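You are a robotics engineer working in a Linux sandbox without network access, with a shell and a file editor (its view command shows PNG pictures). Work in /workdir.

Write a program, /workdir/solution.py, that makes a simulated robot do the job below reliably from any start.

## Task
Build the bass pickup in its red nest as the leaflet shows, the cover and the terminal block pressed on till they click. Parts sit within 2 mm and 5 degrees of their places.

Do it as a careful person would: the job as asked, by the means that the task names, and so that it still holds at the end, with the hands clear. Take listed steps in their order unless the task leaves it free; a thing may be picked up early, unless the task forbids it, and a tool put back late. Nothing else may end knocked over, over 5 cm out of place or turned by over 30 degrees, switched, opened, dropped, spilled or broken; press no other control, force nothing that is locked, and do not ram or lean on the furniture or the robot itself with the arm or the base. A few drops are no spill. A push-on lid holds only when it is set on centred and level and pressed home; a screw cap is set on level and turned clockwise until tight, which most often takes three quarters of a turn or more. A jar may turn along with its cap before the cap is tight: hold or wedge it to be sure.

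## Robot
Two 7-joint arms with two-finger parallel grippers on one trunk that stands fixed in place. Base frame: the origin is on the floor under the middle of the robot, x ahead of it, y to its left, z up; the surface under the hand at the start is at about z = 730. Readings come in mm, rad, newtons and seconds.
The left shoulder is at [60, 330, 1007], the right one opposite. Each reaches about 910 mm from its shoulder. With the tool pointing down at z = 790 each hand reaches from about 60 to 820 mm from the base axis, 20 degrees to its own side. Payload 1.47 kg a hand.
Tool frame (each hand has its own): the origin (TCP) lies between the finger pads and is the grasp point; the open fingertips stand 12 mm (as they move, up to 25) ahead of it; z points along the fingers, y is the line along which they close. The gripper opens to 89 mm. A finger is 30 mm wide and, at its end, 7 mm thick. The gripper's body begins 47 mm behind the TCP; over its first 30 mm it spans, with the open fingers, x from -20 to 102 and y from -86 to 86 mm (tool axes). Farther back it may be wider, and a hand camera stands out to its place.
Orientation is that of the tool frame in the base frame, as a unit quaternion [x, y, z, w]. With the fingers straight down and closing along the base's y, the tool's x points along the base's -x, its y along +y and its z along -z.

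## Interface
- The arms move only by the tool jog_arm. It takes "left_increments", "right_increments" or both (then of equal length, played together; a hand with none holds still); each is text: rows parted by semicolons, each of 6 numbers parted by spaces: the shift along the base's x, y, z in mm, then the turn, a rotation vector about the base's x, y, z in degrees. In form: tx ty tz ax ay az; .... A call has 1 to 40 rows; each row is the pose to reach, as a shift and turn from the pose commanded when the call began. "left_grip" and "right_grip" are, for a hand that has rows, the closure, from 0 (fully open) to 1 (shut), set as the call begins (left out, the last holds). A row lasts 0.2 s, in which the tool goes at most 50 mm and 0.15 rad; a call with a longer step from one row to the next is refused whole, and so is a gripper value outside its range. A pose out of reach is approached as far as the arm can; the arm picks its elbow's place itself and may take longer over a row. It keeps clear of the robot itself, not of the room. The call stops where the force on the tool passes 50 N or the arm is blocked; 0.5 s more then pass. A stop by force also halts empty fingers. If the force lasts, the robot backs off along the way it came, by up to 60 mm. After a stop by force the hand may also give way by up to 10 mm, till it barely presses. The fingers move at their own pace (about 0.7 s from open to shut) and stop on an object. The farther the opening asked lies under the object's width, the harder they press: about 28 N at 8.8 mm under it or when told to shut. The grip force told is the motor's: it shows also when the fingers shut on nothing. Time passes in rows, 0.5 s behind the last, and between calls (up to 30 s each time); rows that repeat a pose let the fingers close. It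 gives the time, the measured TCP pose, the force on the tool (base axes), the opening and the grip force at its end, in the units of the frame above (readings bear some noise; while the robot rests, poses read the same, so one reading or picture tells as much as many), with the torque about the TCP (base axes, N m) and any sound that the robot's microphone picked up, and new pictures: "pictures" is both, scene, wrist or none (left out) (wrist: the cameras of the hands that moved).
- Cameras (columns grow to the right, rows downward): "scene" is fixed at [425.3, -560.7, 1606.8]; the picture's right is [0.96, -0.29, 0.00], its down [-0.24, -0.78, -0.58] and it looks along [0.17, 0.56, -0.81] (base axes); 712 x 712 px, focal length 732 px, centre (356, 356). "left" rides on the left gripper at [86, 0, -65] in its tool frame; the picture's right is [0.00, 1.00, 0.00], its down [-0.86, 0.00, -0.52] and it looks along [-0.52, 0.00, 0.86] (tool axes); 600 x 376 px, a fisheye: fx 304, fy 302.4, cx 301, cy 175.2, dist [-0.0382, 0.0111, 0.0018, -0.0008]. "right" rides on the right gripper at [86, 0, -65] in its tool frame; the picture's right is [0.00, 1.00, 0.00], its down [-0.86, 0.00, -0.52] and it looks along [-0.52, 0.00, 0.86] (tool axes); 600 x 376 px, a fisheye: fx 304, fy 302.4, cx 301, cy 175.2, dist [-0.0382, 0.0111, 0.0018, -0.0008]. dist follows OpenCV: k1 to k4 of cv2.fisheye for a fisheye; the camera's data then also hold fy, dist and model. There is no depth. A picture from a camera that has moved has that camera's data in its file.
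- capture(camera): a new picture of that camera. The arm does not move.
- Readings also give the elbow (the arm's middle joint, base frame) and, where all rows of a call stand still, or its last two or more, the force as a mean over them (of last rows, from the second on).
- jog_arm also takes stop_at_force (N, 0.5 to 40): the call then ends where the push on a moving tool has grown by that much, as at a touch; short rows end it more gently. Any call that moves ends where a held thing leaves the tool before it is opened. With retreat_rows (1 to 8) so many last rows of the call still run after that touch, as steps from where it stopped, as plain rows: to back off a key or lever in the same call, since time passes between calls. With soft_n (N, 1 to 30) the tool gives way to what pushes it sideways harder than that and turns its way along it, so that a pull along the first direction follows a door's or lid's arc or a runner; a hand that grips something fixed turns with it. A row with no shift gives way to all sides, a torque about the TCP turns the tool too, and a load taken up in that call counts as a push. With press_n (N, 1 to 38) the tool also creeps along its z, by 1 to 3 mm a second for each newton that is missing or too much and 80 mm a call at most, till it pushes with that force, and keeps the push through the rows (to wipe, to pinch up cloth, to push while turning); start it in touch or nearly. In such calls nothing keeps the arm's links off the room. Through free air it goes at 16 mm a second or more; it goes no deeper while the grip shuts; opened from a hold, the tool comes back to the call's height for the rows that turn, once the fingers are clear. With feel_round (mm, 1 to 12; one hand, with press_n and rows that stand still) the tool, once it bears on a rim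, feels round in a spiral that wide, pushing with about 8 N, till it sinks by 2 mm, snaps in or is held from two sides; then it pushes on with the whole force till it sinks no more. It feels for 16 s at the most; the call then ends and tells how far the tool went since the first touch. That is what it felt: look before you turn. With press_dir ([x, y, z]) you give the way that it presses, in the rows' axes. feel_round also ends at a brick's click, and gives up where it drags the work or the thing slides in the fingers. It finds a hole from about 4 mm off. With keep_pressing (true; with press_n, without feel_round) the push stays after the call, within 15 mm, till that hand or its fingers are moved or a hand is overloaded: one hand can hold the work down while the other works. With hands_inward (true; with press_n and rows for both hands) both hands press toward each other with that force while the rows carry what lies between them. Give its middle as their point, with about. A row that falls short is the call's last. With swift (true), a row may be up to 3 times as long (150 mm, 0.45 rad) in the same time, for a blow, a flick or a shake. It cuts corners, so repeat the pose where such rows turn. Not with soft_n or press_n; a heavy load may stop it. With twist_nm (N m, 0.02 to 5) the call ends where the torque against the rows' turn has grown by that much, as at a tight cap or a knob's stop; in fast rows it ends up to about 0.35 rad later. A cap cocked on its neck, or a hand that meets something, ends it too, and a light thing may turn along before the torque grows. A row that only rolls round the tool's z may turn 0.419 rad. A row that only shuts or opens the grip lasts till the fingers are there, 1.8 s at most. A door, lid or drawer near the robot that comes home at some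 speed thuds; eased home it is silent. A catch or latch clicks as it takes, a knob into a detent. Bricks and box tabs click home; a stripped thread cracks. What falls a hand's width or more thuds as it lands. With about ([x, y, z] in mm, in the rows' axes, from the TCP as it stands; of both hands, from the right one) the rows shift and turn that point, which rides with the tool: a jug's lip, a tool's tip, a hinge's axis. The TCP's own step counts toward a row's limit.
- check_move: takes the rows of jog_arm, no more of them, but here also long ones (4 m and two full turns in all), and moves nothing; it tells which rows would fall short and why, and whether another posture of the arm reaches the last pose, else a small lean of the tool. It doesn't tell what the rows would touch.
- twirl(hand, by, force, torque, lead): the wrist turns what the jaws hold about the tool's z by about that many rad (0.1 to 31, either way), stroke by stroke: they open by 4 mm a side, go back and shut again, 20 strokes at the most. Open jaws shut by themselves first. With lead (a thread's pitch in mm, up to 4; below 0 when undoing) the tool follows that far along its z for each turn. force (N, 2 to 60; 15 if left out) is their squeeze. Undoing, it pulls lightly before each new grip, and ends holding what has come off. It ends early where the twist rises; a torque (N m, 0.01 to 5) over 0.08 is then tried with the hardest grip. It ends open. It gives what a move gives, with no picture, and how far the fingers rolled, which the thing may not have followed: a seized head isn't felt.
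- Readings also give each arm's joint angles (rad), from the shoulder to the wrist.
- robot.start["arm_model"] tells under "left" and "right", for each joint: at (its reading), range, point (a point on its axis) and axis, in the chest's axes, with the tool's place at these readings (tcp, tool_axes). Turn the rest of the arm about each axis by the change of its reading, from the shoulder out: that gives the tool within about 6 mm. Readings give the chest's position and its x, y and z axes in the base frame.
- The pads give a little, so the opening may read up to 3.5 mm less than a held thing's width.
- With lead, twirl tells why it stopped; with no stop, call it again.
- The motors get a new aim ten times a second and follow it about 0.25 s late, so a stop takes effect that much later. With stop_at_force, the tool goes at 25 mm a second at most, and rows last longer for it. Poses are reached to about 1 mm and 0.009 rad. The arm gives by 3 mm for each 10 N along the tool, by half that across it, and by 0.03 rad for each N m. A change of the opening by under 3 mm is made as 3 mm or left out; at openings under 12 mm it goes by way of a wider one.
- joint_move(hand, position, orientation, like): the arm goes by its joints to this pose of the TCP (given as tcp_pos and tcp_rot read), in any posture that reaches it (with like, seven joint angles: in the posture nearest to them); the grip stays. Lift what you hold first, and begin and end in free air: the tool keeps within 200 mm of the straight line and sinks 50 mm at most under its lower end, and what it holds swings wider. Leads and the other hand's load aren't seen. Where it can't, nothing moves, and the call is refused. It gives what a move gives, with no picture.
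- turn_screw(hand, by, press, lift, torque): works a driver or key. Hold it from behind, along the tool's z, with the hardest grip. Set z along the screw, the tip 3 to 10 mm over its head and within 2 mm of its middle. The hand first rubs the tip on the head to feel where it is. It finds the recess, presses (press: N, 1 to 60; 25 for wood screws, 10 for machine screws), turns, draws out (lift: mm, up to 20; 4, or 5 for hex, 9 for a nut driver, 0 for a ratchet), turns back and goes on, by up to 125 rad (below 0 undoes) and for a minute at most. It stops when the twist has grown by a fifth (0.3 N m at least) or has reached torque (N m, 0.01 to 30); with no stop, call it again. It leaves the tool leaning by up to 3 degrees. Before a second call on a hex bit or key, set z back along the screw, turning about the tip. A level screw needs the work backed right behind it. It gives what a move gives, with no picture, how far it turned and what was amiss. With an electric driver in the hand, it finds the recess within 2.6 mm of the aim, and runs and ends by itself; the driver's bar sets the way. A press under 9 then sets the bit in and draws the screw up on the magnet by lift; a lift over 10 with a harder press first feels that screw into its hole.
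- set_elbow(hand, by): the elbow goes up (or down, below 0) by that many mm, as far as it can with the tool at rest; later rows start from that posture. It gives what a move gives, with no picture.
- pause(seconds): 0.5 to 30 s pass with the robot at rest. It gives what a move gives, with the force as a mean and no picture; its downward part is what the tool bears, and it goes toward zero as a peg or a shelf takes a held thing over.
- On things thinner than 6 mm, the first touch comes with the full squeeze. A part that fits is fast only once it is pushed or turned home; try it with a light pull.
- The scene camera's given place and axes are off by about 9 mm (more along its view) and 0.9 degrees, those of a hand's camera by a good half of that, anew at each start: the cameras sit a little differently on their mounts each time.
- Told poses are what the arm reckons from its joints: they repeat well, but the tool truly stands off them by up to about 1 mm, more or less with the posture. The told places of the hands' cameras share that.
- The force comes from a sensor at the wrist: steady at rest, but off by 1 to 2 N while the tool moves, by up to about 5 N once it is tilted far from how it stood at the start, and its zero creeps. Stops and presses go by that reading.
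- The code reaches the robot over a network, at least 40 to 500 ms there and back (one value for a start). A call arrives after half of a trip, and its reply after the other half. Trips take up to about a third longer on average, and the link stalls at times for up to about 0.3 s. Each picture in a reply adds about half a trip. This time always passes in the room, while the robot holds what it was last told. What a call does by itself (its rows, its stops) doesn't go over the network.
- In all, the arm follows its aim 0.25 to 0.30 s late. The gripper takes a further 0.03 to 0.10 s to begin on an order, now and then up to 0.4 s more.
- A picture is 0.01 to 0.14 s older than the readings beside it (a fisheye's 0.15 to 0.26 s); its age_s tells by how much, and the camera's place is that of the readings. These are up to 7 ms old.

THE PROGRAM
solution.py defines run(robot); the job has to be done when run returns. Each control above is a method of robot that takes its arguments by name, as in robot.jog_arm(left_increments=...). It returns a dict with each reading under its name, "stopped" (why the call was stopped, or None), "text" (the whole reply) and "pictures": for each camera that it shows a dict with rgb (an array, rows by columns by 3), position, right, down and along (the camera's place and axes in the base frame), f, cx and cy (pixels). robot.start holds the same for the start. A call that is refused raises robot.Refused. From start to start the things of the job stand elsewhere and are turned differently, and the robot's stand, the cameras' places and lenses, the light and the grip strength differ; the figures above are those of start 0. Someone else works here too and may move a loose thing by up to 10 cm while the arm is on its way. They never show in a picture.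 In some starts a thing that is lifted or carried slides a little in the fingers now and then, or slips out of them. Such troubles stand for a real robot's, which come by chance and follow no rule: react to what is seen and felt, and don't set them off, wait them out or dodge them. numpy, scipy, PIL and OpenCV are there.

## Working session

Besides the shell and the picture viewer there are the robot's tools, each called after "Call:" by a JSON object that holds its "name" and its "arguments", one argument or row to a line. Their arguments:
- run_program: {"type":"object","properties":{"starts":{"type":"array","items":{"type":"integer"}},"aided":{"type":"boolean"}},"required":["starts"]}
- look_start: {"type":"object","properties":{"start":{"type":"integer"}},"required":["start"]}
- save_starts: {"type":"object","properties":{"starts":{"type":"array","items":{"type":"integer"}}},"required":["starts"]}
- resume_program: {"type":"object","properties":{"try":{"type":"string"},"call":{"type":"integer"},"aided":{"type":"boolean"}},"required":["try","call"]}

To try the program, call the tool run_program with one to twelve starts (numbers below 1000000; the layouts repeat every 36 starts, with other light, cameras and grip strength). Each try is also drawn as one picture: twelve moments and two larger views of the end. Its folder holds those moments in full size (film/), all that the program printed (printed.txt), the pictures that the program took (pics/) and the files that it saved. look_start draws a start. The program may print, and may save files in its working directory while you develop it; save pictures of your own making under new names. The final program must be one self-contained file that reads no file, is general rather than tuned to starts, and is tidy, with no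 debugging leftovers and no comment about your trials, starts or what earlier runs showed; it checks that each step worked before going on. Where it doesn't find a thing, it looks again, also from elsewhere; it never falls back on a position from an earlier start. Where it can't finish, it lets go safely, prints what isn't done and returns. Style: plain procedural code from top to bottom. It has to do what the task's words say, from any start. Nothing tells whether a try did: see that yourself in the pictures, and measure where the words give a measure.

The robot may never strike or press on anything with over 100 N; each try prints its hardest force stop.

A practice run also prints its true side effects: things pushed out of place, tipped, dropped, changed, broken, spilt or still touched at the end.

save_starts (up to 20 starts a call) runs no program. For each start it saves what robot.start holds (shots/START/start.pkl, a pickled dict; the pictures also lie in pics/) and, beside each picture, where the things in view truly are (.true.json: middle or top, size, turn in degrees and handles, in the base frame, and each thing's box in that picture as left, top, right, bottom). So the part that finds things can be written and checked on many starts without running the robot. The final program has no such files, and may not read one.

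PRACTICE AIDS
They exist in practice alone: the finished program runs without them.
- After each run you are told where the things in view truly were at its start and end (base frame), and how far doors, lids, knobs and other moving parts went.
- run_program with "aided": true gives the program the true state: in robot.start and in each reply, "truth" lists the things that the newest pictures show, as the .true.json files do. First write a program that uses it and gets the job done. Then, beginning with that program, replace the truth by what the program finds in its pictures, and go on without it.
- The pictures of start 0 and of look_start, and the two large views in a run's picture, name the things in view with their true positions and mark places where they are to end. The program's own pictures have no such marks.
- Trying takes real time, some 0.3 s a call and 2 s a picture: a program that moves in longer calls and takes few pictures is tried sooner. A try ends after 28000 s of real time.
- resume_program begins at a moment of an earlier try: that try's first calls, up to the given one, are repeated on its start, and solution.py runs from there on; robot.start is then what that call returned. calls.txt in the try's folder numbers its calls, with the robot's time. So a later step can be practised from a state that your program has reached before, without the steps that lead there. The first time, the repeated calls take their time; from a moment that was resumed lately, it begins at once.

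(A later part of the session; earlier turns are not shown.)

```bash
cd /workdir && cat src/f_work.py
```

```text
# ---------------------------------------------------------------- looking about

def look_at(point, distance, sights=(Z,), hands=HANDS, yaw=None):
    """A view of a point, or None if no camera can be brought to it."""
    hand, pose = viewpoint(hands, np.asarray(point, float), distance, sights, yaw)
    return travel(hand, pose, FULL_OPEN, look=True)["view"] if hand else None


def survey_bench():
    """Look over the whole bench, calibrate both hand cameras on the nest, and find the parts."""
    views = []
    for x, height in ((620, 1045), (560, 1090)):
        views += [travel(hand, survey_pose(hand, x, y, height), FULL_OPEN, look=True)["view"]
                  for hand, ys in (("left", (270, 130, -10)), ("right", (-290, -140, 10))) for y in ys]
        for hand in HANDS:
            arms[hand]["tint"] = mat_tint([view for view in views if view["hand"] == hand])
        rough = rough_nest(views)
        if rough is not None:
            break
    else:
        return False
    bench["nest"] = rough
    map_bench(views)
    nests = {}
    for hand in HANDS:
        views += filter(None, [look_at(rough[:3, 3], 200, hands=[hand], yaw=yaw) for yaw in (160 * SIDE[hand], 0)])
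        nests[hand] = calibrate(hand, [view for view in views if view["hand"] == hand], rough)
    bench["nest"] = frame(np.mean([nest[:3, 3] for nest, _ in nests.values()], 0),
                          best_of(nests.values())[0][:3, :3])
    for hand in HANDS:
        arms[hand]["offset"] = bench["nest"][:3, 3] - nests[hand][0][:3, 3]
    map_bench(views)
    map_parts(views)
    return True


def search_bench():
    """Find the loose parts anew, from lower down and from other places than at first."""
    places = [(x, y * side, TABLE) for side in (1, -1)
              for x, y in ((520, 0), (520, 200), (560, 400), (780, 330), (740, 110))]
    map_parts([view for view in (look_at(place, 250) for place in places) if view])


def search_near(kind, place):
    """Look for a part that has fallen or been moved near a place. Returns whether it was found.

    Whatever resembles it from above is then measured from both its flanks."""
    tried = []
    for sight in (Z, Z + 0.5 * Y, Z - 0.5 * Y):
        view = look_at((*place[:2], TABLE + MAT_HEIGHT), 260, [sight])
        found = candidates([view], kind, around(frame(place), 190), 9, on_nest=True) if view else []
        found.sort(key=lambda item: np.linalg.norm(item[1][:2, 3] - place[:2]) / 500 - item[0])
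        found = [pose for score, pose in found if score > 0.3 and is_new(kind, pose)
                 and all(np.linalg.norm((pose - other)[:2, 3]) > 14 for other in tried)]
        for rough in found[:2]:
            flanks = [look_at(rough[:3, 3], 165, [Z + side * 0.65 * rough[:3, 1]]) for side in (1, -1)]
            merit, pose = judge([view, *filter(None, flanks)], kind, rough, fallen=True)
            if merit > 0.5 and is_new(kind, pose):
                loose[kind].insert(0, pose)
                return True
            tried.append(rough)
    return False


def forget(kind, pose):
    loose[kind] = others(kind, pose)


def update(view, kind, pose):
    """Bring a loose part up to date with a view, or by a search. Returns its pose, or None if it isn't where it was."""
    seen = examine(view, kind, pose) if view else None
    forget(kind, pose)
    if seen is not None and np.linalg.norm((seen - pose)[:3, 3]) < 12:
        loose[kind].insert(0, seen)
        map_poles([view], around(seen, 90), 0.72)
        return seen
    if search_near(kind, (pose if seen is None else seen)[:3, 3]):
        return loose[kind][0] if np.linalg.norm((loose[kind][0] - pose)[:3, 3]) < 4 else None
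    if seen is not None:
        loose[kind].insert(0, seen)
    return None


def lookout(move):
    """A pose short of a grasp from which the hand's camera sees the part, or None."""
    tilt = np.degrees(np.arcsin(move["take"][2, 0]))
    for part in (1, 0.5, 0):
        pose = move["take"] @ shift(z=20) @ turn(Y, part * (np.clip(tilt, 0, 35) - tilt)) @ shift(z=-65)
        clear = lift_needed(pose[None], hand_boxes(12, look_opening(move)), obstacles())[0] < -5
        if clear and strain(move["hand"], pose) < np.inf:
            return pose
    return None


def look_opening(move):
    return min(move["opening"] + 35, FULL_OPEN)


def reach_for(name):
    """Bring a hand over a loose part. Returns the pose and the move that a fresh look bears out.

    The pose is None if no such part is found, the move if no hand can grasp it."""
    kind = kind_of(name)
    for look in range(6):
        if not loose[kind]:
            break
        poses = [pose for pose in loose[kind] if over_nest(pose[:3, 3])] or loose[kind]
        planned = ((pose, plan(name, pose)) for pose in poses)
        pose, move = next((pair for pair in planned if pair[1]), (poses[0], None))
        if kind == "block" and roll_of(pose) % 180:
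            pose = update(look_at(pose[:3, 3], 135, [Z + s * 0.85 * pose[:3, 2] for s in (1, -1)]), kind, pose)
            if pose is None:
                continue
            move = plan(name, pose)
        stand = lookout(move) if move else None
        view = (look_at(pose[:3, 3], 165) if stand is None
                else travel(move["hand"], stand, look_opening(move), look=True)["view"])
        seen = update(view, kind, pose)
        if seen is not None and np.linalg.norm((seen - pose)[:3, 3]) < 4:
            fresh = plan(name, seen)
            if (look > 1 or stand is None or fresh["hand"] == view["hand"]) if fresh else move is None:
                return seen, fresh
    return None, None


# ---------------------------------------------------------------- handling

def lower(hand, goal, force, slow=4.0, up=Z):
    """Go down to a goal, slowly at the end, and stop at a touch."""
    start, near = aim(hand), raised(goal, slow, up)
    if (start - near)[:3, 3] @ up > 1:
        frames = between(start, near, 5) + between(near, goal, 1.2)
    else:
        frames = between(start, goal, 1.2)
    return jog(hand, frames + [goal], stop_at_force=force)


def rise(hand, height, opening=None, look=False):
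    """Go straight up, gently at first."""
    steps = [step for step in (1.5, 4, 9, 18, 32) if step < height] + [height]
    return jog(hand, [raised(aim(hand), step) for step in steps], opening, look)


def set_opening(hand, opening):
    return jog(hand, [aim(hand)], opening)


def is_held(move):
    return -4.5 < arms[move["hand"]]["width"] - move["width"] < 3


def feel_top(kind, pose, move):
    """Touch a bar's top with a fingertip, if there is room. Returns the grasp at the height felt, or None."""
    hand, probe, shut = move["hand"], move["take"] @ shift(y=3.8), hand_boxes(0, 0)
    top = raised(probe, lift_needed(probe[None], shut, moved(move["take"] @ inverse(move["grasp"]), SOLIDS[kind]))[0])
    if lift_needed(top[None], shut, obstacles(but=pose))[0] > 0:
        return move["take"]
    travel(hand, raised(top, 18), 0)
    lower(hand, raised(top, -8), 1.5, 19)
    higher = (tool(hand) - top)[2, 3]
    jog(hand, between(aim(hand), raised(aim(hand), 6), 3))
    return raised(move["take"], higher) if -6 < higher < 4 else None


def take(kind, pose, move):
    """Grasp a part and lift it. Returns its pose in the tool's frame, or None if it isn't held."""
    hand, up = move["hand"], move["up"]
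    goal = feel_top(kind, pose, move) if kind in BARS else move["take"]
    if goal is not None:
        travel(hand, raised(goal, 22, up), move["opening"])
        set_opening(hand, move["opening"])
        touched = lower(hand, goal, 3, up=up)["stopped"]
        if np.linalg.norm((tool(hand) - goal)[:3, 3]) < 2 + may_fall_short(kind):
            if touched:
                rise(hand, max(fingertip(move["width"]) - fingertip(move["opening"]) - 0.8, 0.3))
            set_opening(hand, 0)
            if is_held(move):
                held = inverse(tool(hand)) @ goal @ inverse(move["grasp"])
                held[1, 3] = 0
                forget(kind, pose)
                rise(hand, 18)
                return held
            set_opening(hand, move["opening"])
    session["failed"].append(move["take"])
    rise(hand, 32)
    return None


def push(name, pose):
    """Shove a part that can't be grasped into the clear. Returns where it may be now."""
    planned = plan_push(name, pose)
    if planned is None:
        return pose[:3, 3]
    hand, start, end = planned
    session["failed"].append(start)
    travel(hand, raised(start, 25), 0)
    if lower(hand, start, 2, 12)["stopped"]:
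        rise(hand, 1.5)
    way = (end - start)[:3, 3]
    jog(hand, between(aim(hand), frame(way) @ aim(hand), 4), stop_at_force=6)
    place = (pose + tool(hand) - start)[:3, 3]
    jog(hand, between(aim(hand), frame(-4 * unit(way)) @ aim(hand), 3))
    rise(hand, 32)
    return place


def bring(kind, move, held, goal, height):
    """Carry a held part to that height over a goal. Returns a view there, or None if the part was lost."""
    if not is_held(move):
        return None
    reply = travel(move["hand"], raised(goal @ inverse(held), height), load=moved(held, SOLIDS[kind], 2), look=True)
    return reply["view"] if is_held(move) else None


def let_go(move, opening):
    set_opening(move["hand"], opening)
    rise(move["hand"], 20)


def set_down(kind, move, held, goal):
    """Stand a held part on the bench for another grasp. Returns whether it got there."""
    hand = move["hand"]
    view = bring(kind, move, held, goal, 22)
    if view is None:
        return False
    seen, share = sight_held(view, kind, held)
    held = seen if share > 0.6 * USUAL_SHARE[kind] else held
    jog(hand, between(aim(hand), raised(goal @ inverse(held), 12), 10))
    lower(hand, raised(goal @ inverse(held), -4), 2.5, 8)
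    lie = lying(goal)
    rest = tool(hand) @ held @ inverse(lie)
    if abs(goal[2, 1]) > 0.6:
        set_opening(hand, snug_opening(move["width"]))
        jog(hand, between(aim(hand), aim(hand) @ shift(z=-20), 4))
    let_go(move, move["width"] + 12)
    rise(hand, 25)
    level = goal[2, 3] - half_height(kind, goal) + half_height(kind, lie)
    loose[kind].insert(0, shift(*rest[:2, 3], level) @ turn(Z, heading(rest[:3, 1]) - 90) @ lie)
    return True


def line_up(name, move, grasped, view):
    """Bring a held part exactly over its seat, just clear of what guides it.

    Returns the tool frame that would seat it, or None if it was lost."""
    kind, hand = kind_of(name), move["hand"]
    for look in range(4):
        held, _ = sight_held(view, kind, grasped)
        part = view_tool(view) @ held
        seats = sight_seat(view, name, moved(part, SOLIDS[kind], 0.7)) @ spins_of(kind)
        seat = max(seats, key=lambda pose: np.sum(pose[:3, :3] * part[:3, :3]))
        errors = carry(part, corners_of(kind)) - carry(raised(seat, ENTRY[kind] + 3), corners_of(kind))
        done = look == 3 or np.linalg.norm(errors, axis=1).max() < 2
        over = raised(seat @ inverse(held), ENTRY[kind] + 3)
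        view = jog(hand, between(aim(hand), over, 4), look=not done)["view"]
        if not is_held(move):
            return None
        if done:
            return seat @ inverse(held)


def ease_off(hand, idle):
    """Give way sideways till the held part no longer bears on its guides, which would tip it as the jaws open."""
    for _ in range(3):
        sideways = (arms[hand]["force"] - idle) * (X + Y)
        if np.linalg.norm(sideways) > 2.2:
            jog(hand, [frame(0.14 * sideways) @ aim(hand)] * 3)


def feel_in(name, move, goal):
    """Lower a part that is lined up, and feel for its seat if it meets a rim. Returns whether it went in."""
    kind, hand = kind_of(name), move["hand"]
    clicks, idle = session["clicks"], arms[hand]["force"]
    surely = move["drop"] + SURELY_IN[kind]

    def is_in(height):
        error = (tool(hand) - goal)[:3, 3]
        return (error[2] < height and np.hypot(*error[:2]) < 4.5 and is_held(move)) or session["clicks"] > clicks

    lower(hand, raised(goal, move["drop"] - 1.5), 3, ENTRY[kind] + 6)
    for width, height in ((3, surely), (5, max(surely, 1.3))):
        if not is_held(move) or is_in(height):
            break
        jog(hand, [aim(hand)] * 2, press_n=FEEL_FORCE.get(kind, 4), feel_round=width, press_dir=[0, 0, -1])
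        ease_off(hand, idle)
    return is_in(max(surely, 1.3))


def insert(name, move, held, origin):
    """Put a held part in its seat, or else back on the mat. Returns "in", "back" or "lost".

    The first time that a part doesn't show in the fingers as it was grasped, it goes back at once."""
    kind, hand = kind_of(name), move["hand"]
    view = bring(kind, move, held, move["goal"], ENTRY[kind] + 10)
    askew = view and name not in session["askew"] and sight_held(view, kind, held)[1] < 0.6 * USUAL_SHARE[kind]
    session["askew"] += [name] if askew else []
    for _ in range(0 if askew else 2):
        goal = line_up(name, move, held, view) if view else None
        if goal is None:
            return "lost"
        if feel_in(name, move, goal):
            let_go(move, snug_opening(move["width"]))
            return "in"
        if not is_held(move):
            return "lost"
        view = rise(hand, goal[2, 3] + ENTRY[kind] + 6 - aim(hand)[2, 3], look=True)["view"]
    return "back" if set_down(kind, move, held, plan_aside(name, move, held, origin)) else "lost"


def press_home(name):
    """Press on a part with the fingertips till it clicks. Returns whether it did."""
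    kind, clicks = kind_of(name), session["clicks"]
    opening, spins = (37, (0, 180)) if kind == "cover" else (0, (90, 270))
    top = seat_of(name) @ shift(z=SIZE[kind][2] / 2)
    poses = np.array([top @ on_fingertips(spin, tilt, opening) for tilt in (0, 10, 20) for spin in spins])
    blocked = lift_needed(raised(poses, 1), hand_boxes(opening, opening), obstacles()) > 0
    costs = np.array([take_cost(hand, poses) + 50 * blocked + np.repeat([0, 3, 6], 2) for hand in HANDS])
    h, p = np.unravel_index(costs.argmin(), costs.shape)
    hand, goal = HANDS[h], poses[p]
    view = travel(hand, raised(goal, 18), opening, look=True)["view"]
    goal = sight_seat(view, name, moved(seat_of(name), SOLIDS[kind], 1.0)) @ inverse(seat_of(name)) @ goal
    jog(hand, between(aim(hand), raised(goal, 12), 4))
    lower(hand, raised(goal, -1), 3, 8)
    for force in (22, 37):
        if session["clicks"] == clicks:
            jog(hand, [aim(hand)] * 8, press_n=force, press_dir=[0, 0, -1])
    rise(hand, 20)
    return session["clicks"] > clicks


def is_seated(kind, offset, share):
    """Whether a sighting shows a part in its seat. A bar, or a part that should have clicked, gets less room."""
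    errors = carry(offset, corners_of(kind)) - corners_of(kind)
    return (share > 0.5 * USUAL_SHARE[kind] and np.abs(errors[:, :2]).max() < 1.8 and offset[2, 3] > -2.8
            and errors[:, 2].max() < (1.2 if kind in CLICKING + BARS else 2.0 + 0.01 * SIZE[kind][0]))


def check_spacers(view):
    """Note as loose again a spacer that was tipped while the magnet went in beside it."""
    for name in ("spacer 1", "spacer 2"):
        if is_tipped(view, pose_in_nest(name)):
            loose["spacer"].insert(0, pose_in_nest(name))
            fitted["magnet"] = SEATS["magnet"]
            del fitted[name]


def check(name):
    """Look at a part that has been let go. Note it as fitted if it sits in its seat, else as loose."""
    kind, seat, hands = kind_of(name), seat_of(name), [session["hand"]]
    views = [rise(session["hand"], 18, FULL_OPEN, look=True)["view"]]
    if kind in BARS:
        views += filter(None, [look_at(seat[:3, 3], 125, [Z + side * 0.8 * seat[:3, 1] for side in (1, -1)], hands)])
    sightings = [sight_fitted(views, name)]
    if not is_seated(kind, *sightings[0]):
        other_side = 2 * Z - unit((camera(views[-1]) - seat)[:3, 3] * (1, 1, 0))
        view = look_at(seat[:3, 3], 135, [other_side], hands)
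        sightings += [sight_fitted(views * (kind in BARS) + [view], name)] if view else []
    if is_seated(kind, *sightings[-1]):
        offset = sightings[-1][0]
        fitted[name] = (SEATS[name] @ shift(*np.clip(offset[:2, 3], -0.8, 0.8))
                        @ turn(Z, np.clip(heading(offset[:3, 0]), -1, 1)))
        if kind == "magnet":
            check_spacers(aligned(views[0], name))
        return True
    offset, share = best_of(sightings)
    if share > 0.6 * USUAL_SHARE[kind]:
        loose[kind].insert(0, seat @ offset)
    else:
        search_near(kind, seat[:3, 3])
    return False


def install(name, aside=False):
    """Fit one part, or only move it aside, out of another's way. Returns whether that is done."""
    kind, searches, misses, cleared = kind_of(name), 0, 0, 0
    for _ in range(4 if aside else 12):
        pose, move = reach_for(name)
        if aside and move is None:
            break
        if pose is None:
            searches += 1
            if searches > 2:
                break
            if not search_near(kind, bench["nest"][:3, 3]):
                search_bench()
            continue
        neighbour = in_the_way(name, pose) if move is None and cleared < 2 else None
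        if neighbour:
            cleared += 1
            install(neighbour, aside=True)
            continue
        if move is None or misses == 2:
            forget(kind, pose)
            search_near(kind, push(name, pose))
            misses = 0
            continue
        held, clicks = take(kind, pose, move), session["clicks"]
        if held is None:
            misses += 1
            forget(kind, pose)
            search_near(kind, pose[:3, 3])
            continue
        if kind == "spacer" and move["seat"] and arms[move["hand"]]["width"] > SPACER_WIDTH:
            move = {**move, "seat": False, "goal": plan_aside(name, move, held, pose) @ turn(X, 90)}
            held = held @ turn(X, 90)
        elif aside and move["seat"]:
            move = {**move, "seat": False, "goal": plan_aside(name, move, held, pose)}
        if move["seat"]:
            outcome = insert(name, move, held, pose)
        else:
            outcome = "back" if set_down(kind, move, held, move["goal"]) else "lost"
        if outcome == "lost":
            place = (tool(move["hand"]) @ held)[:3, 3]
            set_opening(move["hand"], snug_opening(move["width"]))
            if kind in CLICKING or np.linalg.norm(place[:2] - seat_of(name)[:2, 3]) > 5:
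                search_near(kind, place)
            elif check(name):
                return True
        elif outcome == "in":
            if kind in CLICKING and (session["clicks"] > clicks or press_home(name)):
                fitted[name] = SEATS[name]
                return True
            if check(name):
                return True
        elif aside:
            return True
    return False


def stand_clear(hand):
    """Put down whatever a hand still holds, and take the hand away from the work."""
    if arms[hand]["squeeze"] > 8 and arms[hand]["width"] > 2:
        lower(hand, raised(aim(hand), TABLE - aim(hand)[2, 3]), 3)
        set_opening(hand, arms[hand]["width"] + 8)
        rise(hand, 32)
    park(hand)


def run(robot):
    try:
        get_ready(robot)
        if survey_bench():
            for _ in range(len(SEATS) + 4):
                if not missing() or not install(missing()[0]):
                    break
    except (robot.Refused, RuntimeError) as trouble:
        print("Had to stop:", trouble)
    if "hand" in session:
        stand_clear(session["hand"])
    print("Not done: " + ", ".join(missing()) if missing() else "The pickup is built.")
```

```bash
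cd /workdir && cat src/a_geometry.py src/b_parts.py
```

```text
from itertools import product

import cv2
import numpy as np
from scipy import ndimage
from scipy.spatial.transform import Rotation

X, Y, Z = np.eye(3)


# ---------------------------------------------------------------- frames (4 x 4, mm)

def frame(place=(0, 0, 0), axes=None):
    pose = np.eye(4)
    pose[:3, 3] = place
    if axes is not None:
        pose[:3, :3] = axes
    return pose


def turn(axis, degrees):
    return frame(axes=cv2.Rodrigues(np.asarray(axis, float) * np.radians(degrees))[0])


def shift(x=0.0, y=0.0, z=0.0):
    return frame((x, y, z))


def inverse(pose):
    return frame(-pose[:3, :3].T @ pose[:3, 3], pose[:3, :3].T)


def carry(pose, points):
    return np.asarray(points, float) @ pose[:3, :3].T + pose[:3, 3]


def nudge(six):
    """The frame of a shift (mm) and a rotation vector (degrees)."""
    return frame(six[:3], cv2.Rodrigues(np.radians(np.asarray(six[3:6], float)))[0])


def turn_between(start, goal):
    """Rotation vector (degrees, base axes) that takes one frame's axes to another's."""
    return np.degrees(Rotation.from_matrix(goal[:3, :3] @ start[:3, :3].T).as_rotvec())


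def unit(vectors):
    vectors = np.asarray(vectors, float)
    return vectors / (np.linalg.norm(vectors, axis=-1, keepdims=True) + 1e-12)


def heading(direction):
    return np.degrees(np.arctan2(direction[1], direction[0]))


def lean(direction):
    """Degrees between a direction and straight up."""
    return np.degrees(np.arccos(np.clip(unit(direction)[2], -1, 1)))


# ---------------------------------------------------------------- lenses

def to_pixels(lens, points):
    """Pixels of points given in the camera's own frame."""
    x, y, z = points[..., 0], points[..., 1], points[..., 2]
    if lens["dist"] is None:
        scale = 1 / np.maximum(z, 1e-6)
    else:
        radius = np.hypot(x, y) + 1e-9
        angle = np.arctan2(radius, z)
        square, (k1, k2, k3, k4) = np.minimum(angle, 1.5) ** 2, lens["dist"]
        scale = angle * (1 + square * (k1 + square * (k2 + square * (k3 + square * k4)))) / radius
    return np.stack([lens["cx"] + lens["fx"] * scale * x, lens["cy"] + lens["fy"] * scale * y], -1)


def sample(image, pixels):
    """Values of an image at an array of pixels of any shape."""
    flat = np.clip(pixels, -5, 5000).reshape(-1, 2).astype(np.float32)
    count = len(flat)
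    flat = np.concatenate([flat, np.zeros((-count % 1024 or 1024, 2), np.float32)]).reshape(-1, 1024, 2)
    values = cv2.remap(image, flat, None, cv2.INTER_LINEAR, borderMode=cv2.BORDER_REPLICATE)
    return values.reshape(-1, *image.shape[2:])[:count].reshape(*pixels.shape[:-1], *image.shape[2:])


# ---------------------------------------------------------------- edge models
# An edge model is an array with one row for each sample: its place, the edge's
# direction, the normals of the two faces that meet there, and, for the flank
# of a rod, the rod's signed radius.

def edge(start, end, face_a, face_b, step=2.0, radius=0.0):
    start, end = np.asarray(start, float), np.asarray(end, float)
    count = max(2, int(np.linalg.norm(end - start) / step + 0.37))
    places = start + (end - start) * ((np.arange(count) + 0.5) / count)[:, None]
    rest = np.r_[unit(end - start), face_a, face_b, radius]
    return np.hstack([places, np.tile(rest, (count, 1))])


def arc(x, y, z, radius, face=Z, outward=1, span=(0, 360), count=20):
    angles = np.radians(span[0] + (span[1] - span[0]) * (np.arange(count) + 0.5) / count)
    spokes = np.stack([np.cos(angles), np.sin(angles), np.zeros(count)], 1)
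    return np.hstack([spokes * radius + (x, y, z), np.cross(Z, spokes), np.tile(face, (count, 1)),
                      spokes * outward, np.zeros((count, 1))])


def rim(x, y, z, length, width, corner=0.0, face=Z, outward=1, step=2.0):
    """The outline of a level rectangle with rounded corners."""
    a, b = length / 2, width / 2
    clip = max(corner, 0.6)
    pieces = []
    for s in (1, -1):
        pieces.append(edge((x - a + clip, y + s * b, z), (x + a - clip, y + s * b, z), face, Y * s * outward, step))
        pieces.append(edge((x + s * a, y - b + clip, z), (x + s * a, y + b - clip, z), face, X * s * outward,
                           min(step, width / 6)))
    if corner > 2.5:
        for k, (sx, sy) in enumerate(((1, 1), (-1, 1), (-1, -1), (1, -1))):
            pieces.append(arc(x + sx * (a - corner), y + sy * (b - corner), z, corner, face, outward,
                              (90 * k, 90 * k + 90), 8 if corner > 7 else 3))
    return np.vstack(pieces)


def rod(x, y, low, high, radius, step=1.5):
    return np.vstack([edge((x, y, low), (x, y, high), Z, -Z, step, s * radius) for s in (1, -1)])


def cuboid(x, y, low, high, length, width, step=2.0):
    posts = [edge((x + sx * length / 2, y + sy * width / 2, low + 0.5),
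                  (x + sx * length / 2, y + sy * width / 2, high - 0.5), X * sx, Y * sy, step)
             for sx in (1, -1) for sy in (1, -1)]
    return np.vstack([rim(x, y, high, length, width, step=step),
                      rim(x, y, low, length, width, face=-Z, step=step), *posts])


def cube_faces():
    """The outlines of the six faces of a cube that spans -1 to 1, as rows of points."""
    run, ones = np.linspace(-1, 1, 8), np.ones(8)
    square = np.stack([np.r_[run, ones, -run, -ones], np.r_[-ones, run, ones, -run], np.ones(32)], 1)
    return np.array([np.roll(square * side, axis, 1) for side in (1, -1) for axis in range(3)])


CUBE_FACES = cube_faces()


def box(x, y, low, high, length, width):
    """A solid block, as its frame and half sizes."""
    return shift(x, y, (low + high) / 2), np.array([length, width, high - low]) / 2


def moved(pose, boxes, grow=0.0):
    return [(pose @ centre, half + grow) for centre, half in boxes]


def hidden(eye, points, boxes):
    """Which points have one of the boxes between them and the eye."""
    result = np.zeros(len(points), bool)
    for centre, half in boxes:
        back = inverse(centre)
        origin = carry(back, eye)
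        way = carry(back, points) - origin
        way[np.abs(way) < 1e-9] = 1e-9
        near, far = (-half - origin) / way, (half - origin) / way
        enter, leave = np.minimum(near, far).max(1), np.maximum(near, far).min(1)
        result |= (enter < leave) & (enter < 1) & (leave > 0)
    return result


def gap_to(points, boxes):
    """Distance of each point from the nearest box, negative inside it."""
    result = np.full(len(points), 1e3)
    for centre, half in boxes:
        over = np.abs(carry(inverse(centre), points)) - half
        result = np.minimum(result, np.linalg.norm(np.maximum(over, 0), axis=1) + np.minimum(over.max(1), 0))
    return result


def lift_needed(tools, boxes, around):
    """For each tool frame, how far it must rise before its boxes clear the boxes around (below 0: room to spare)."""
    placed = tools[:, None] @ np.array([centre for centre, _ in boxes])
    halves = np.array([half for _, half in boxes])
    stands, sizes = np.array([centre for centre, _ in around]), np.array([half for _, half in around])
    extents = (np.abs(placed[..., :3, :3]) @ halves[..., None])[..., 0]
    spans = (np.abs(stands[:, :3, :3]) @ sizes[..., None])[..., 0]
    apart = placed[:, :, None, :3, 3] - stands[:, :3, 3]
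    apart[..., :2] = np.abs(apart[..., :2])
    n, b, m = np.nonzero((apart < extents[:, :, None] + spans + (0, 0, 20)).all(-1))
    own, other = placed[n, b, :3, :3], stands[m, :3, :3]
    a, c = own.transpose(0, 2, 1), other.transpose(0, 2, 1)
    axes = np.concatenate([a, c, np.cross(a[:, :, None], c[:, None]).reshape(-1, 9, 3)], 1)
    touch = np.abs(axes @ own) @ halves[b, :, None] + np.abs(axes @ other) @ sizes[m, :, None] + 1e-4
    offset = axes @ (placed[n, b, :3, 3] - stands[m, :3, 3])[..., None]
    rate = np.where(np.abs(axes[..., 2:]) < 1e-9, 1e-9, axes[..., 2:])
    first, second = ((-touch - offset) / rate)[..., 0], ((touch - offset) / rate)[..., 0]
    low, high = np.minimum(first, second).max(1), np.maximum(first, second).min(1)
    result = np.full(len(tools), -20.0)
    np.maximum.at(result, n[low < high], high[low < high])
    return result


# ---------------------------------------------------------------- the parts
# A part's frame lies in the middle of its body, with z up as the part sits in the
# pickup. The jaws take it across y. The nest's frame lies on its top, amid its guides,
# with x toward the header's end.

SIZE = {"baseplate": (126.4, 54, 5), "spacer": (62, 6, 6), "magnet": (62, 12, 6),
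        "cream": (95, 22, 13), "black": (95, 22, 13), "pole": (9, 9, 22),
        "cover": (101.5, 52.2, 19.4), "block": (12, 22, 15), "pair of pins": (3, 26.4, 15)}
MIDDLE, ROW, PITCH, PIN, SIDE_POCKET, HEADER = -10.0, 11.7, 19.05, 42.7, 20.2, 54.5
HOLES = [(k - 1.5) * PITCH for k in range(4)]
NEST_HEIGHT, MAT_HEIGHT, REST_HEIGHT, GUIDE_HEIGHT = 22.0, 10.0, 8.0, 2.0

# The leaflet's steps: each part's name and its seat (the baseplate's on the nest, the others' on the baseplate).
SEATS = {"baseplate": shift(0, 0, 2.5),
         "spacer 1": shift(MIDDLE, SIDE_POCKET, 3.2), "spacer 2": shift(MIDDLE, -SIDE_POCKET, 3.2),
         "magnet": shift(MIDDLE, 0, 3.2),
         "cream bobbin": shift(MIDDLE, ROW, 13), "black bobbin": shift(MIDDLE, -ROW, 13),
         **{f"pole {k + 1}": shift(MIDDLE + HOLES[k % 4], ROW if k < 4 else -ROW, 13.5) for k in range(8)},
         "cover": shift(MIDDLE, 0, 12.2), "block": shift(HEADER, 0, 10)}

# How far above its seat a part first meets what guides it, and from how high it may slide home alone.
ENTRY = {"baseplate": 2.5, "spacer": 2.5, "magnet": 2.5, "cream": 11.5, "black": 11.5,
         "pole": 16.5, "cover": 16.5, "block": 7.0}
SLIDE = {"baseplate": 0.5, "spacer": 1.1, "magnet": 0.6, "cream": 6.5, "black": 6.5,
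         "pole": 10.0, "cover": 0.0, "block": 0.0}
# How far above its seat a part may stop and yet surely be in its guides; the bars are always felt in.
SURELY_IN = {"baseplate": 0.8, "spacer": -np.inf, "magnet": -np.inf, "cream": 3.0, "black": 3.0,
             "pole": 3.5, "cover": 3.0, "block": 1.5}
FEEL_FORCE = {"cover": 10, "block": 22}
SPACER_WIDTH = 6.05    # a spacer is higher than wide: in jaws that read more than this, it lies on its side
BARS, CLICKING = ("spacer", "magnet"), ("cover", "block")


def kind_of(name):
    return name.split()[0]


def edges_of_nest():
    guides = [rim(s * 67, 0, 1.8, 6, 40) for s in (1, -1)]
    guides += [rim(s * 55.7, t * 30.8, 1.8, 13.5, 6) for s in (1, -1) for t in (1, -1)]
    return np.vstack([rim(-2, 0, -1.9, 176, 90, 6, step=3), *guides])


def edges_of_baseplate():
    length, width, _ = SIZE["baseplate"]
    pieces = [rim(0, 0, 2.5, length, width, 3), rim(0, 0, -2.5, length, width, 3, face=-Z),
              cuboid(HEADER, 0, 2.5, 9.5, 5, 15, 1.2), rim(MIDDLE, 0, 2.5, 63.2, 13.1, outward=-1, step=3)]
    for s in (1, -1):
        pieces.append(rim(MIDDLE, s * SIDE_POCKET, 2.5, 63.2, 7, outward=-1, step=3))
        pieces += [rod(MIDDLE + t * PIN, s * ROW, 3.5, 14.5, 1.5) for t in (1, -1)]
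    return np.vstack(pieces)


def edges_of_bobbin():
    return np.vstack([rim(0, 0, 6.5, 95, 22, 9), rim(0, 0, -6.5, 95, 22, 9, face=-Z),
                      *[arc(x, 0, 6.5, 5, outward=-1) for x in HOLES],
                      *[arc(s * PIN, 0, 6.5, 2, outward=-1, count=8) for s in (1, -1)]])


def edges_of_cover():
    length, width, height = SIZE["cover"]
    return np.vstack([rim(0, 0, height / 2, length, width, 3), rim(0, 0, -height / 2, length, width, 3, face=-Z),
                      *[arc(x, s * ROW, height / 2, 5.5, outward=-1, count=16) for x in HOLES for s in (1, -1)]])


def edges_of_pole():
    return np.vstack([arc(0, 0, 11, 4, count=24), arc(0, 0, -11, 4, face=-Z, count=24), rod(0, 0, -9.5, 9.5, 4.5)])


EDGES = {"nest": edges_of_nest(), "baseplate": edges_of_baseplate(),
         "spacer": cuboid(0, 0, -3, 3, 62, 6), "magnet": cuboid(0, 0, -3, 3, 62, 12),
         "cream": edges_of_bobbin(), "black": edges_of_bobbin(), "pole": edges_of_pole(),
         "cover": edges_of_cover(), "block": cuboid(0, 0, -7.5, 7.5, 12, 22, 1.2)}

# The leaflet's frame lies amid the foot of its sheet, which leans back on a stand.
SHEET = turn(Y, 29)
EDGES["leaflet"] = np.vstack([edge(*carry(SHEET, [(1, s * 210.5, 10), (1, s * 210.5, 150)]), -SHEET[:3, 0], s * Y, 3)
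                              for s in (1, -1)])

OUTLINES = {kind: np.vstack([rim(0, 0, s * height / 2, length, width, corner, face=s * Z) for s in (1, -1)])
            for kind, corner in (("baseplate", 3), ("cream", 9), ("black", 9), ("cover", 3))
            for length, width, height in [SIZE[kind]]}
OUTLINES.update({kind: EDGES[kind] for kind in ("spacer", "magnet", "pole", "block")})
OUTLINES["disc"] = arc(0, 0, 11, 4.2, count=32)
OUTLINES["disc"][:, 9:12] -= 1.5 * Z

SOLIDS = {kind: [(frame(), np.array(size) / 2)] for kind, size in SIZE.items()}
SOLIDS["baseplate"] += [box(HEADER, 0, 2.5, 9.5, 5, 15)]
SOLIDS["baseplate"] += [box(MIDDLE + t * PIN, s * ROW, 2.5, 17.5, 3, 3) for s in (1, -1) for t in (1, -1)]
SOLIDS["nest"] = [box(-2, 0, -NEST_HEIGHT, 0, 176, 90), *[box(s * 67, 0, 0, GUIDE_HEIGHT, 6, 40) for s in (1, -1)],
                  *[box(s * 55.7, t * 30.8, 0, GUIDE_HEIGHT, 13.5, 6) for s in (1, -1) for t in (1, -1)]]
SOLIDS["leaflet"] = (moved(SHEET, [box(6, 0, 0, 340, 12, 423)])
                     + [box(100, 0, 0, 4, 196, 423), box(145, 0, 0, 170, 106, 423)])


def spins_of(kind):
    """The turns about its own z that leave a part looking the same."""
    step = {"baseplate": 360, "pole": 15}.get(kind, 180)
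    return np.array([turn(Z, angle) for angle in range(0, 360, step)])


def is_slim(kind):
    return SIZE[kind][0] > 4 * SIZE[kind][1]


def on_side(pose):
    return abs(pose[2, 1]) > 0.85


def roll_of(pose):
    """How many degrees a part is rolled about its y, away from upright, to the nearest quarter turn."""
    return 0 if on_side(pose) else int(90 * round(np.degrees(np.arctan2(-pose[2, 0], pose[2, 2])) / 90)) % 360


def lying(pose):
    """The quarter turns by which a part lies away from upright."""
    return turn(X, 90 * np.sign(pose[2, 1])) if on_side(pose) else turn(Y, roll_of(pose))


def resting(kind, pose):
    """A frame amid a part with z up as it lies, and the part's sizes along that frame's axes."""
    return pose @ inverse(lying(pose)), np.abs(lying(pose)[:3, :3]) @ SIZE[kind]


def corners_of(kind):
    return np.array(list(product((-0.5, 0.5), repeat=3))) * SIZE[kind]


def half_height(kind, pose):
    return np.abs(pose[2, :3]) @ SIZE[kind] / 2
```

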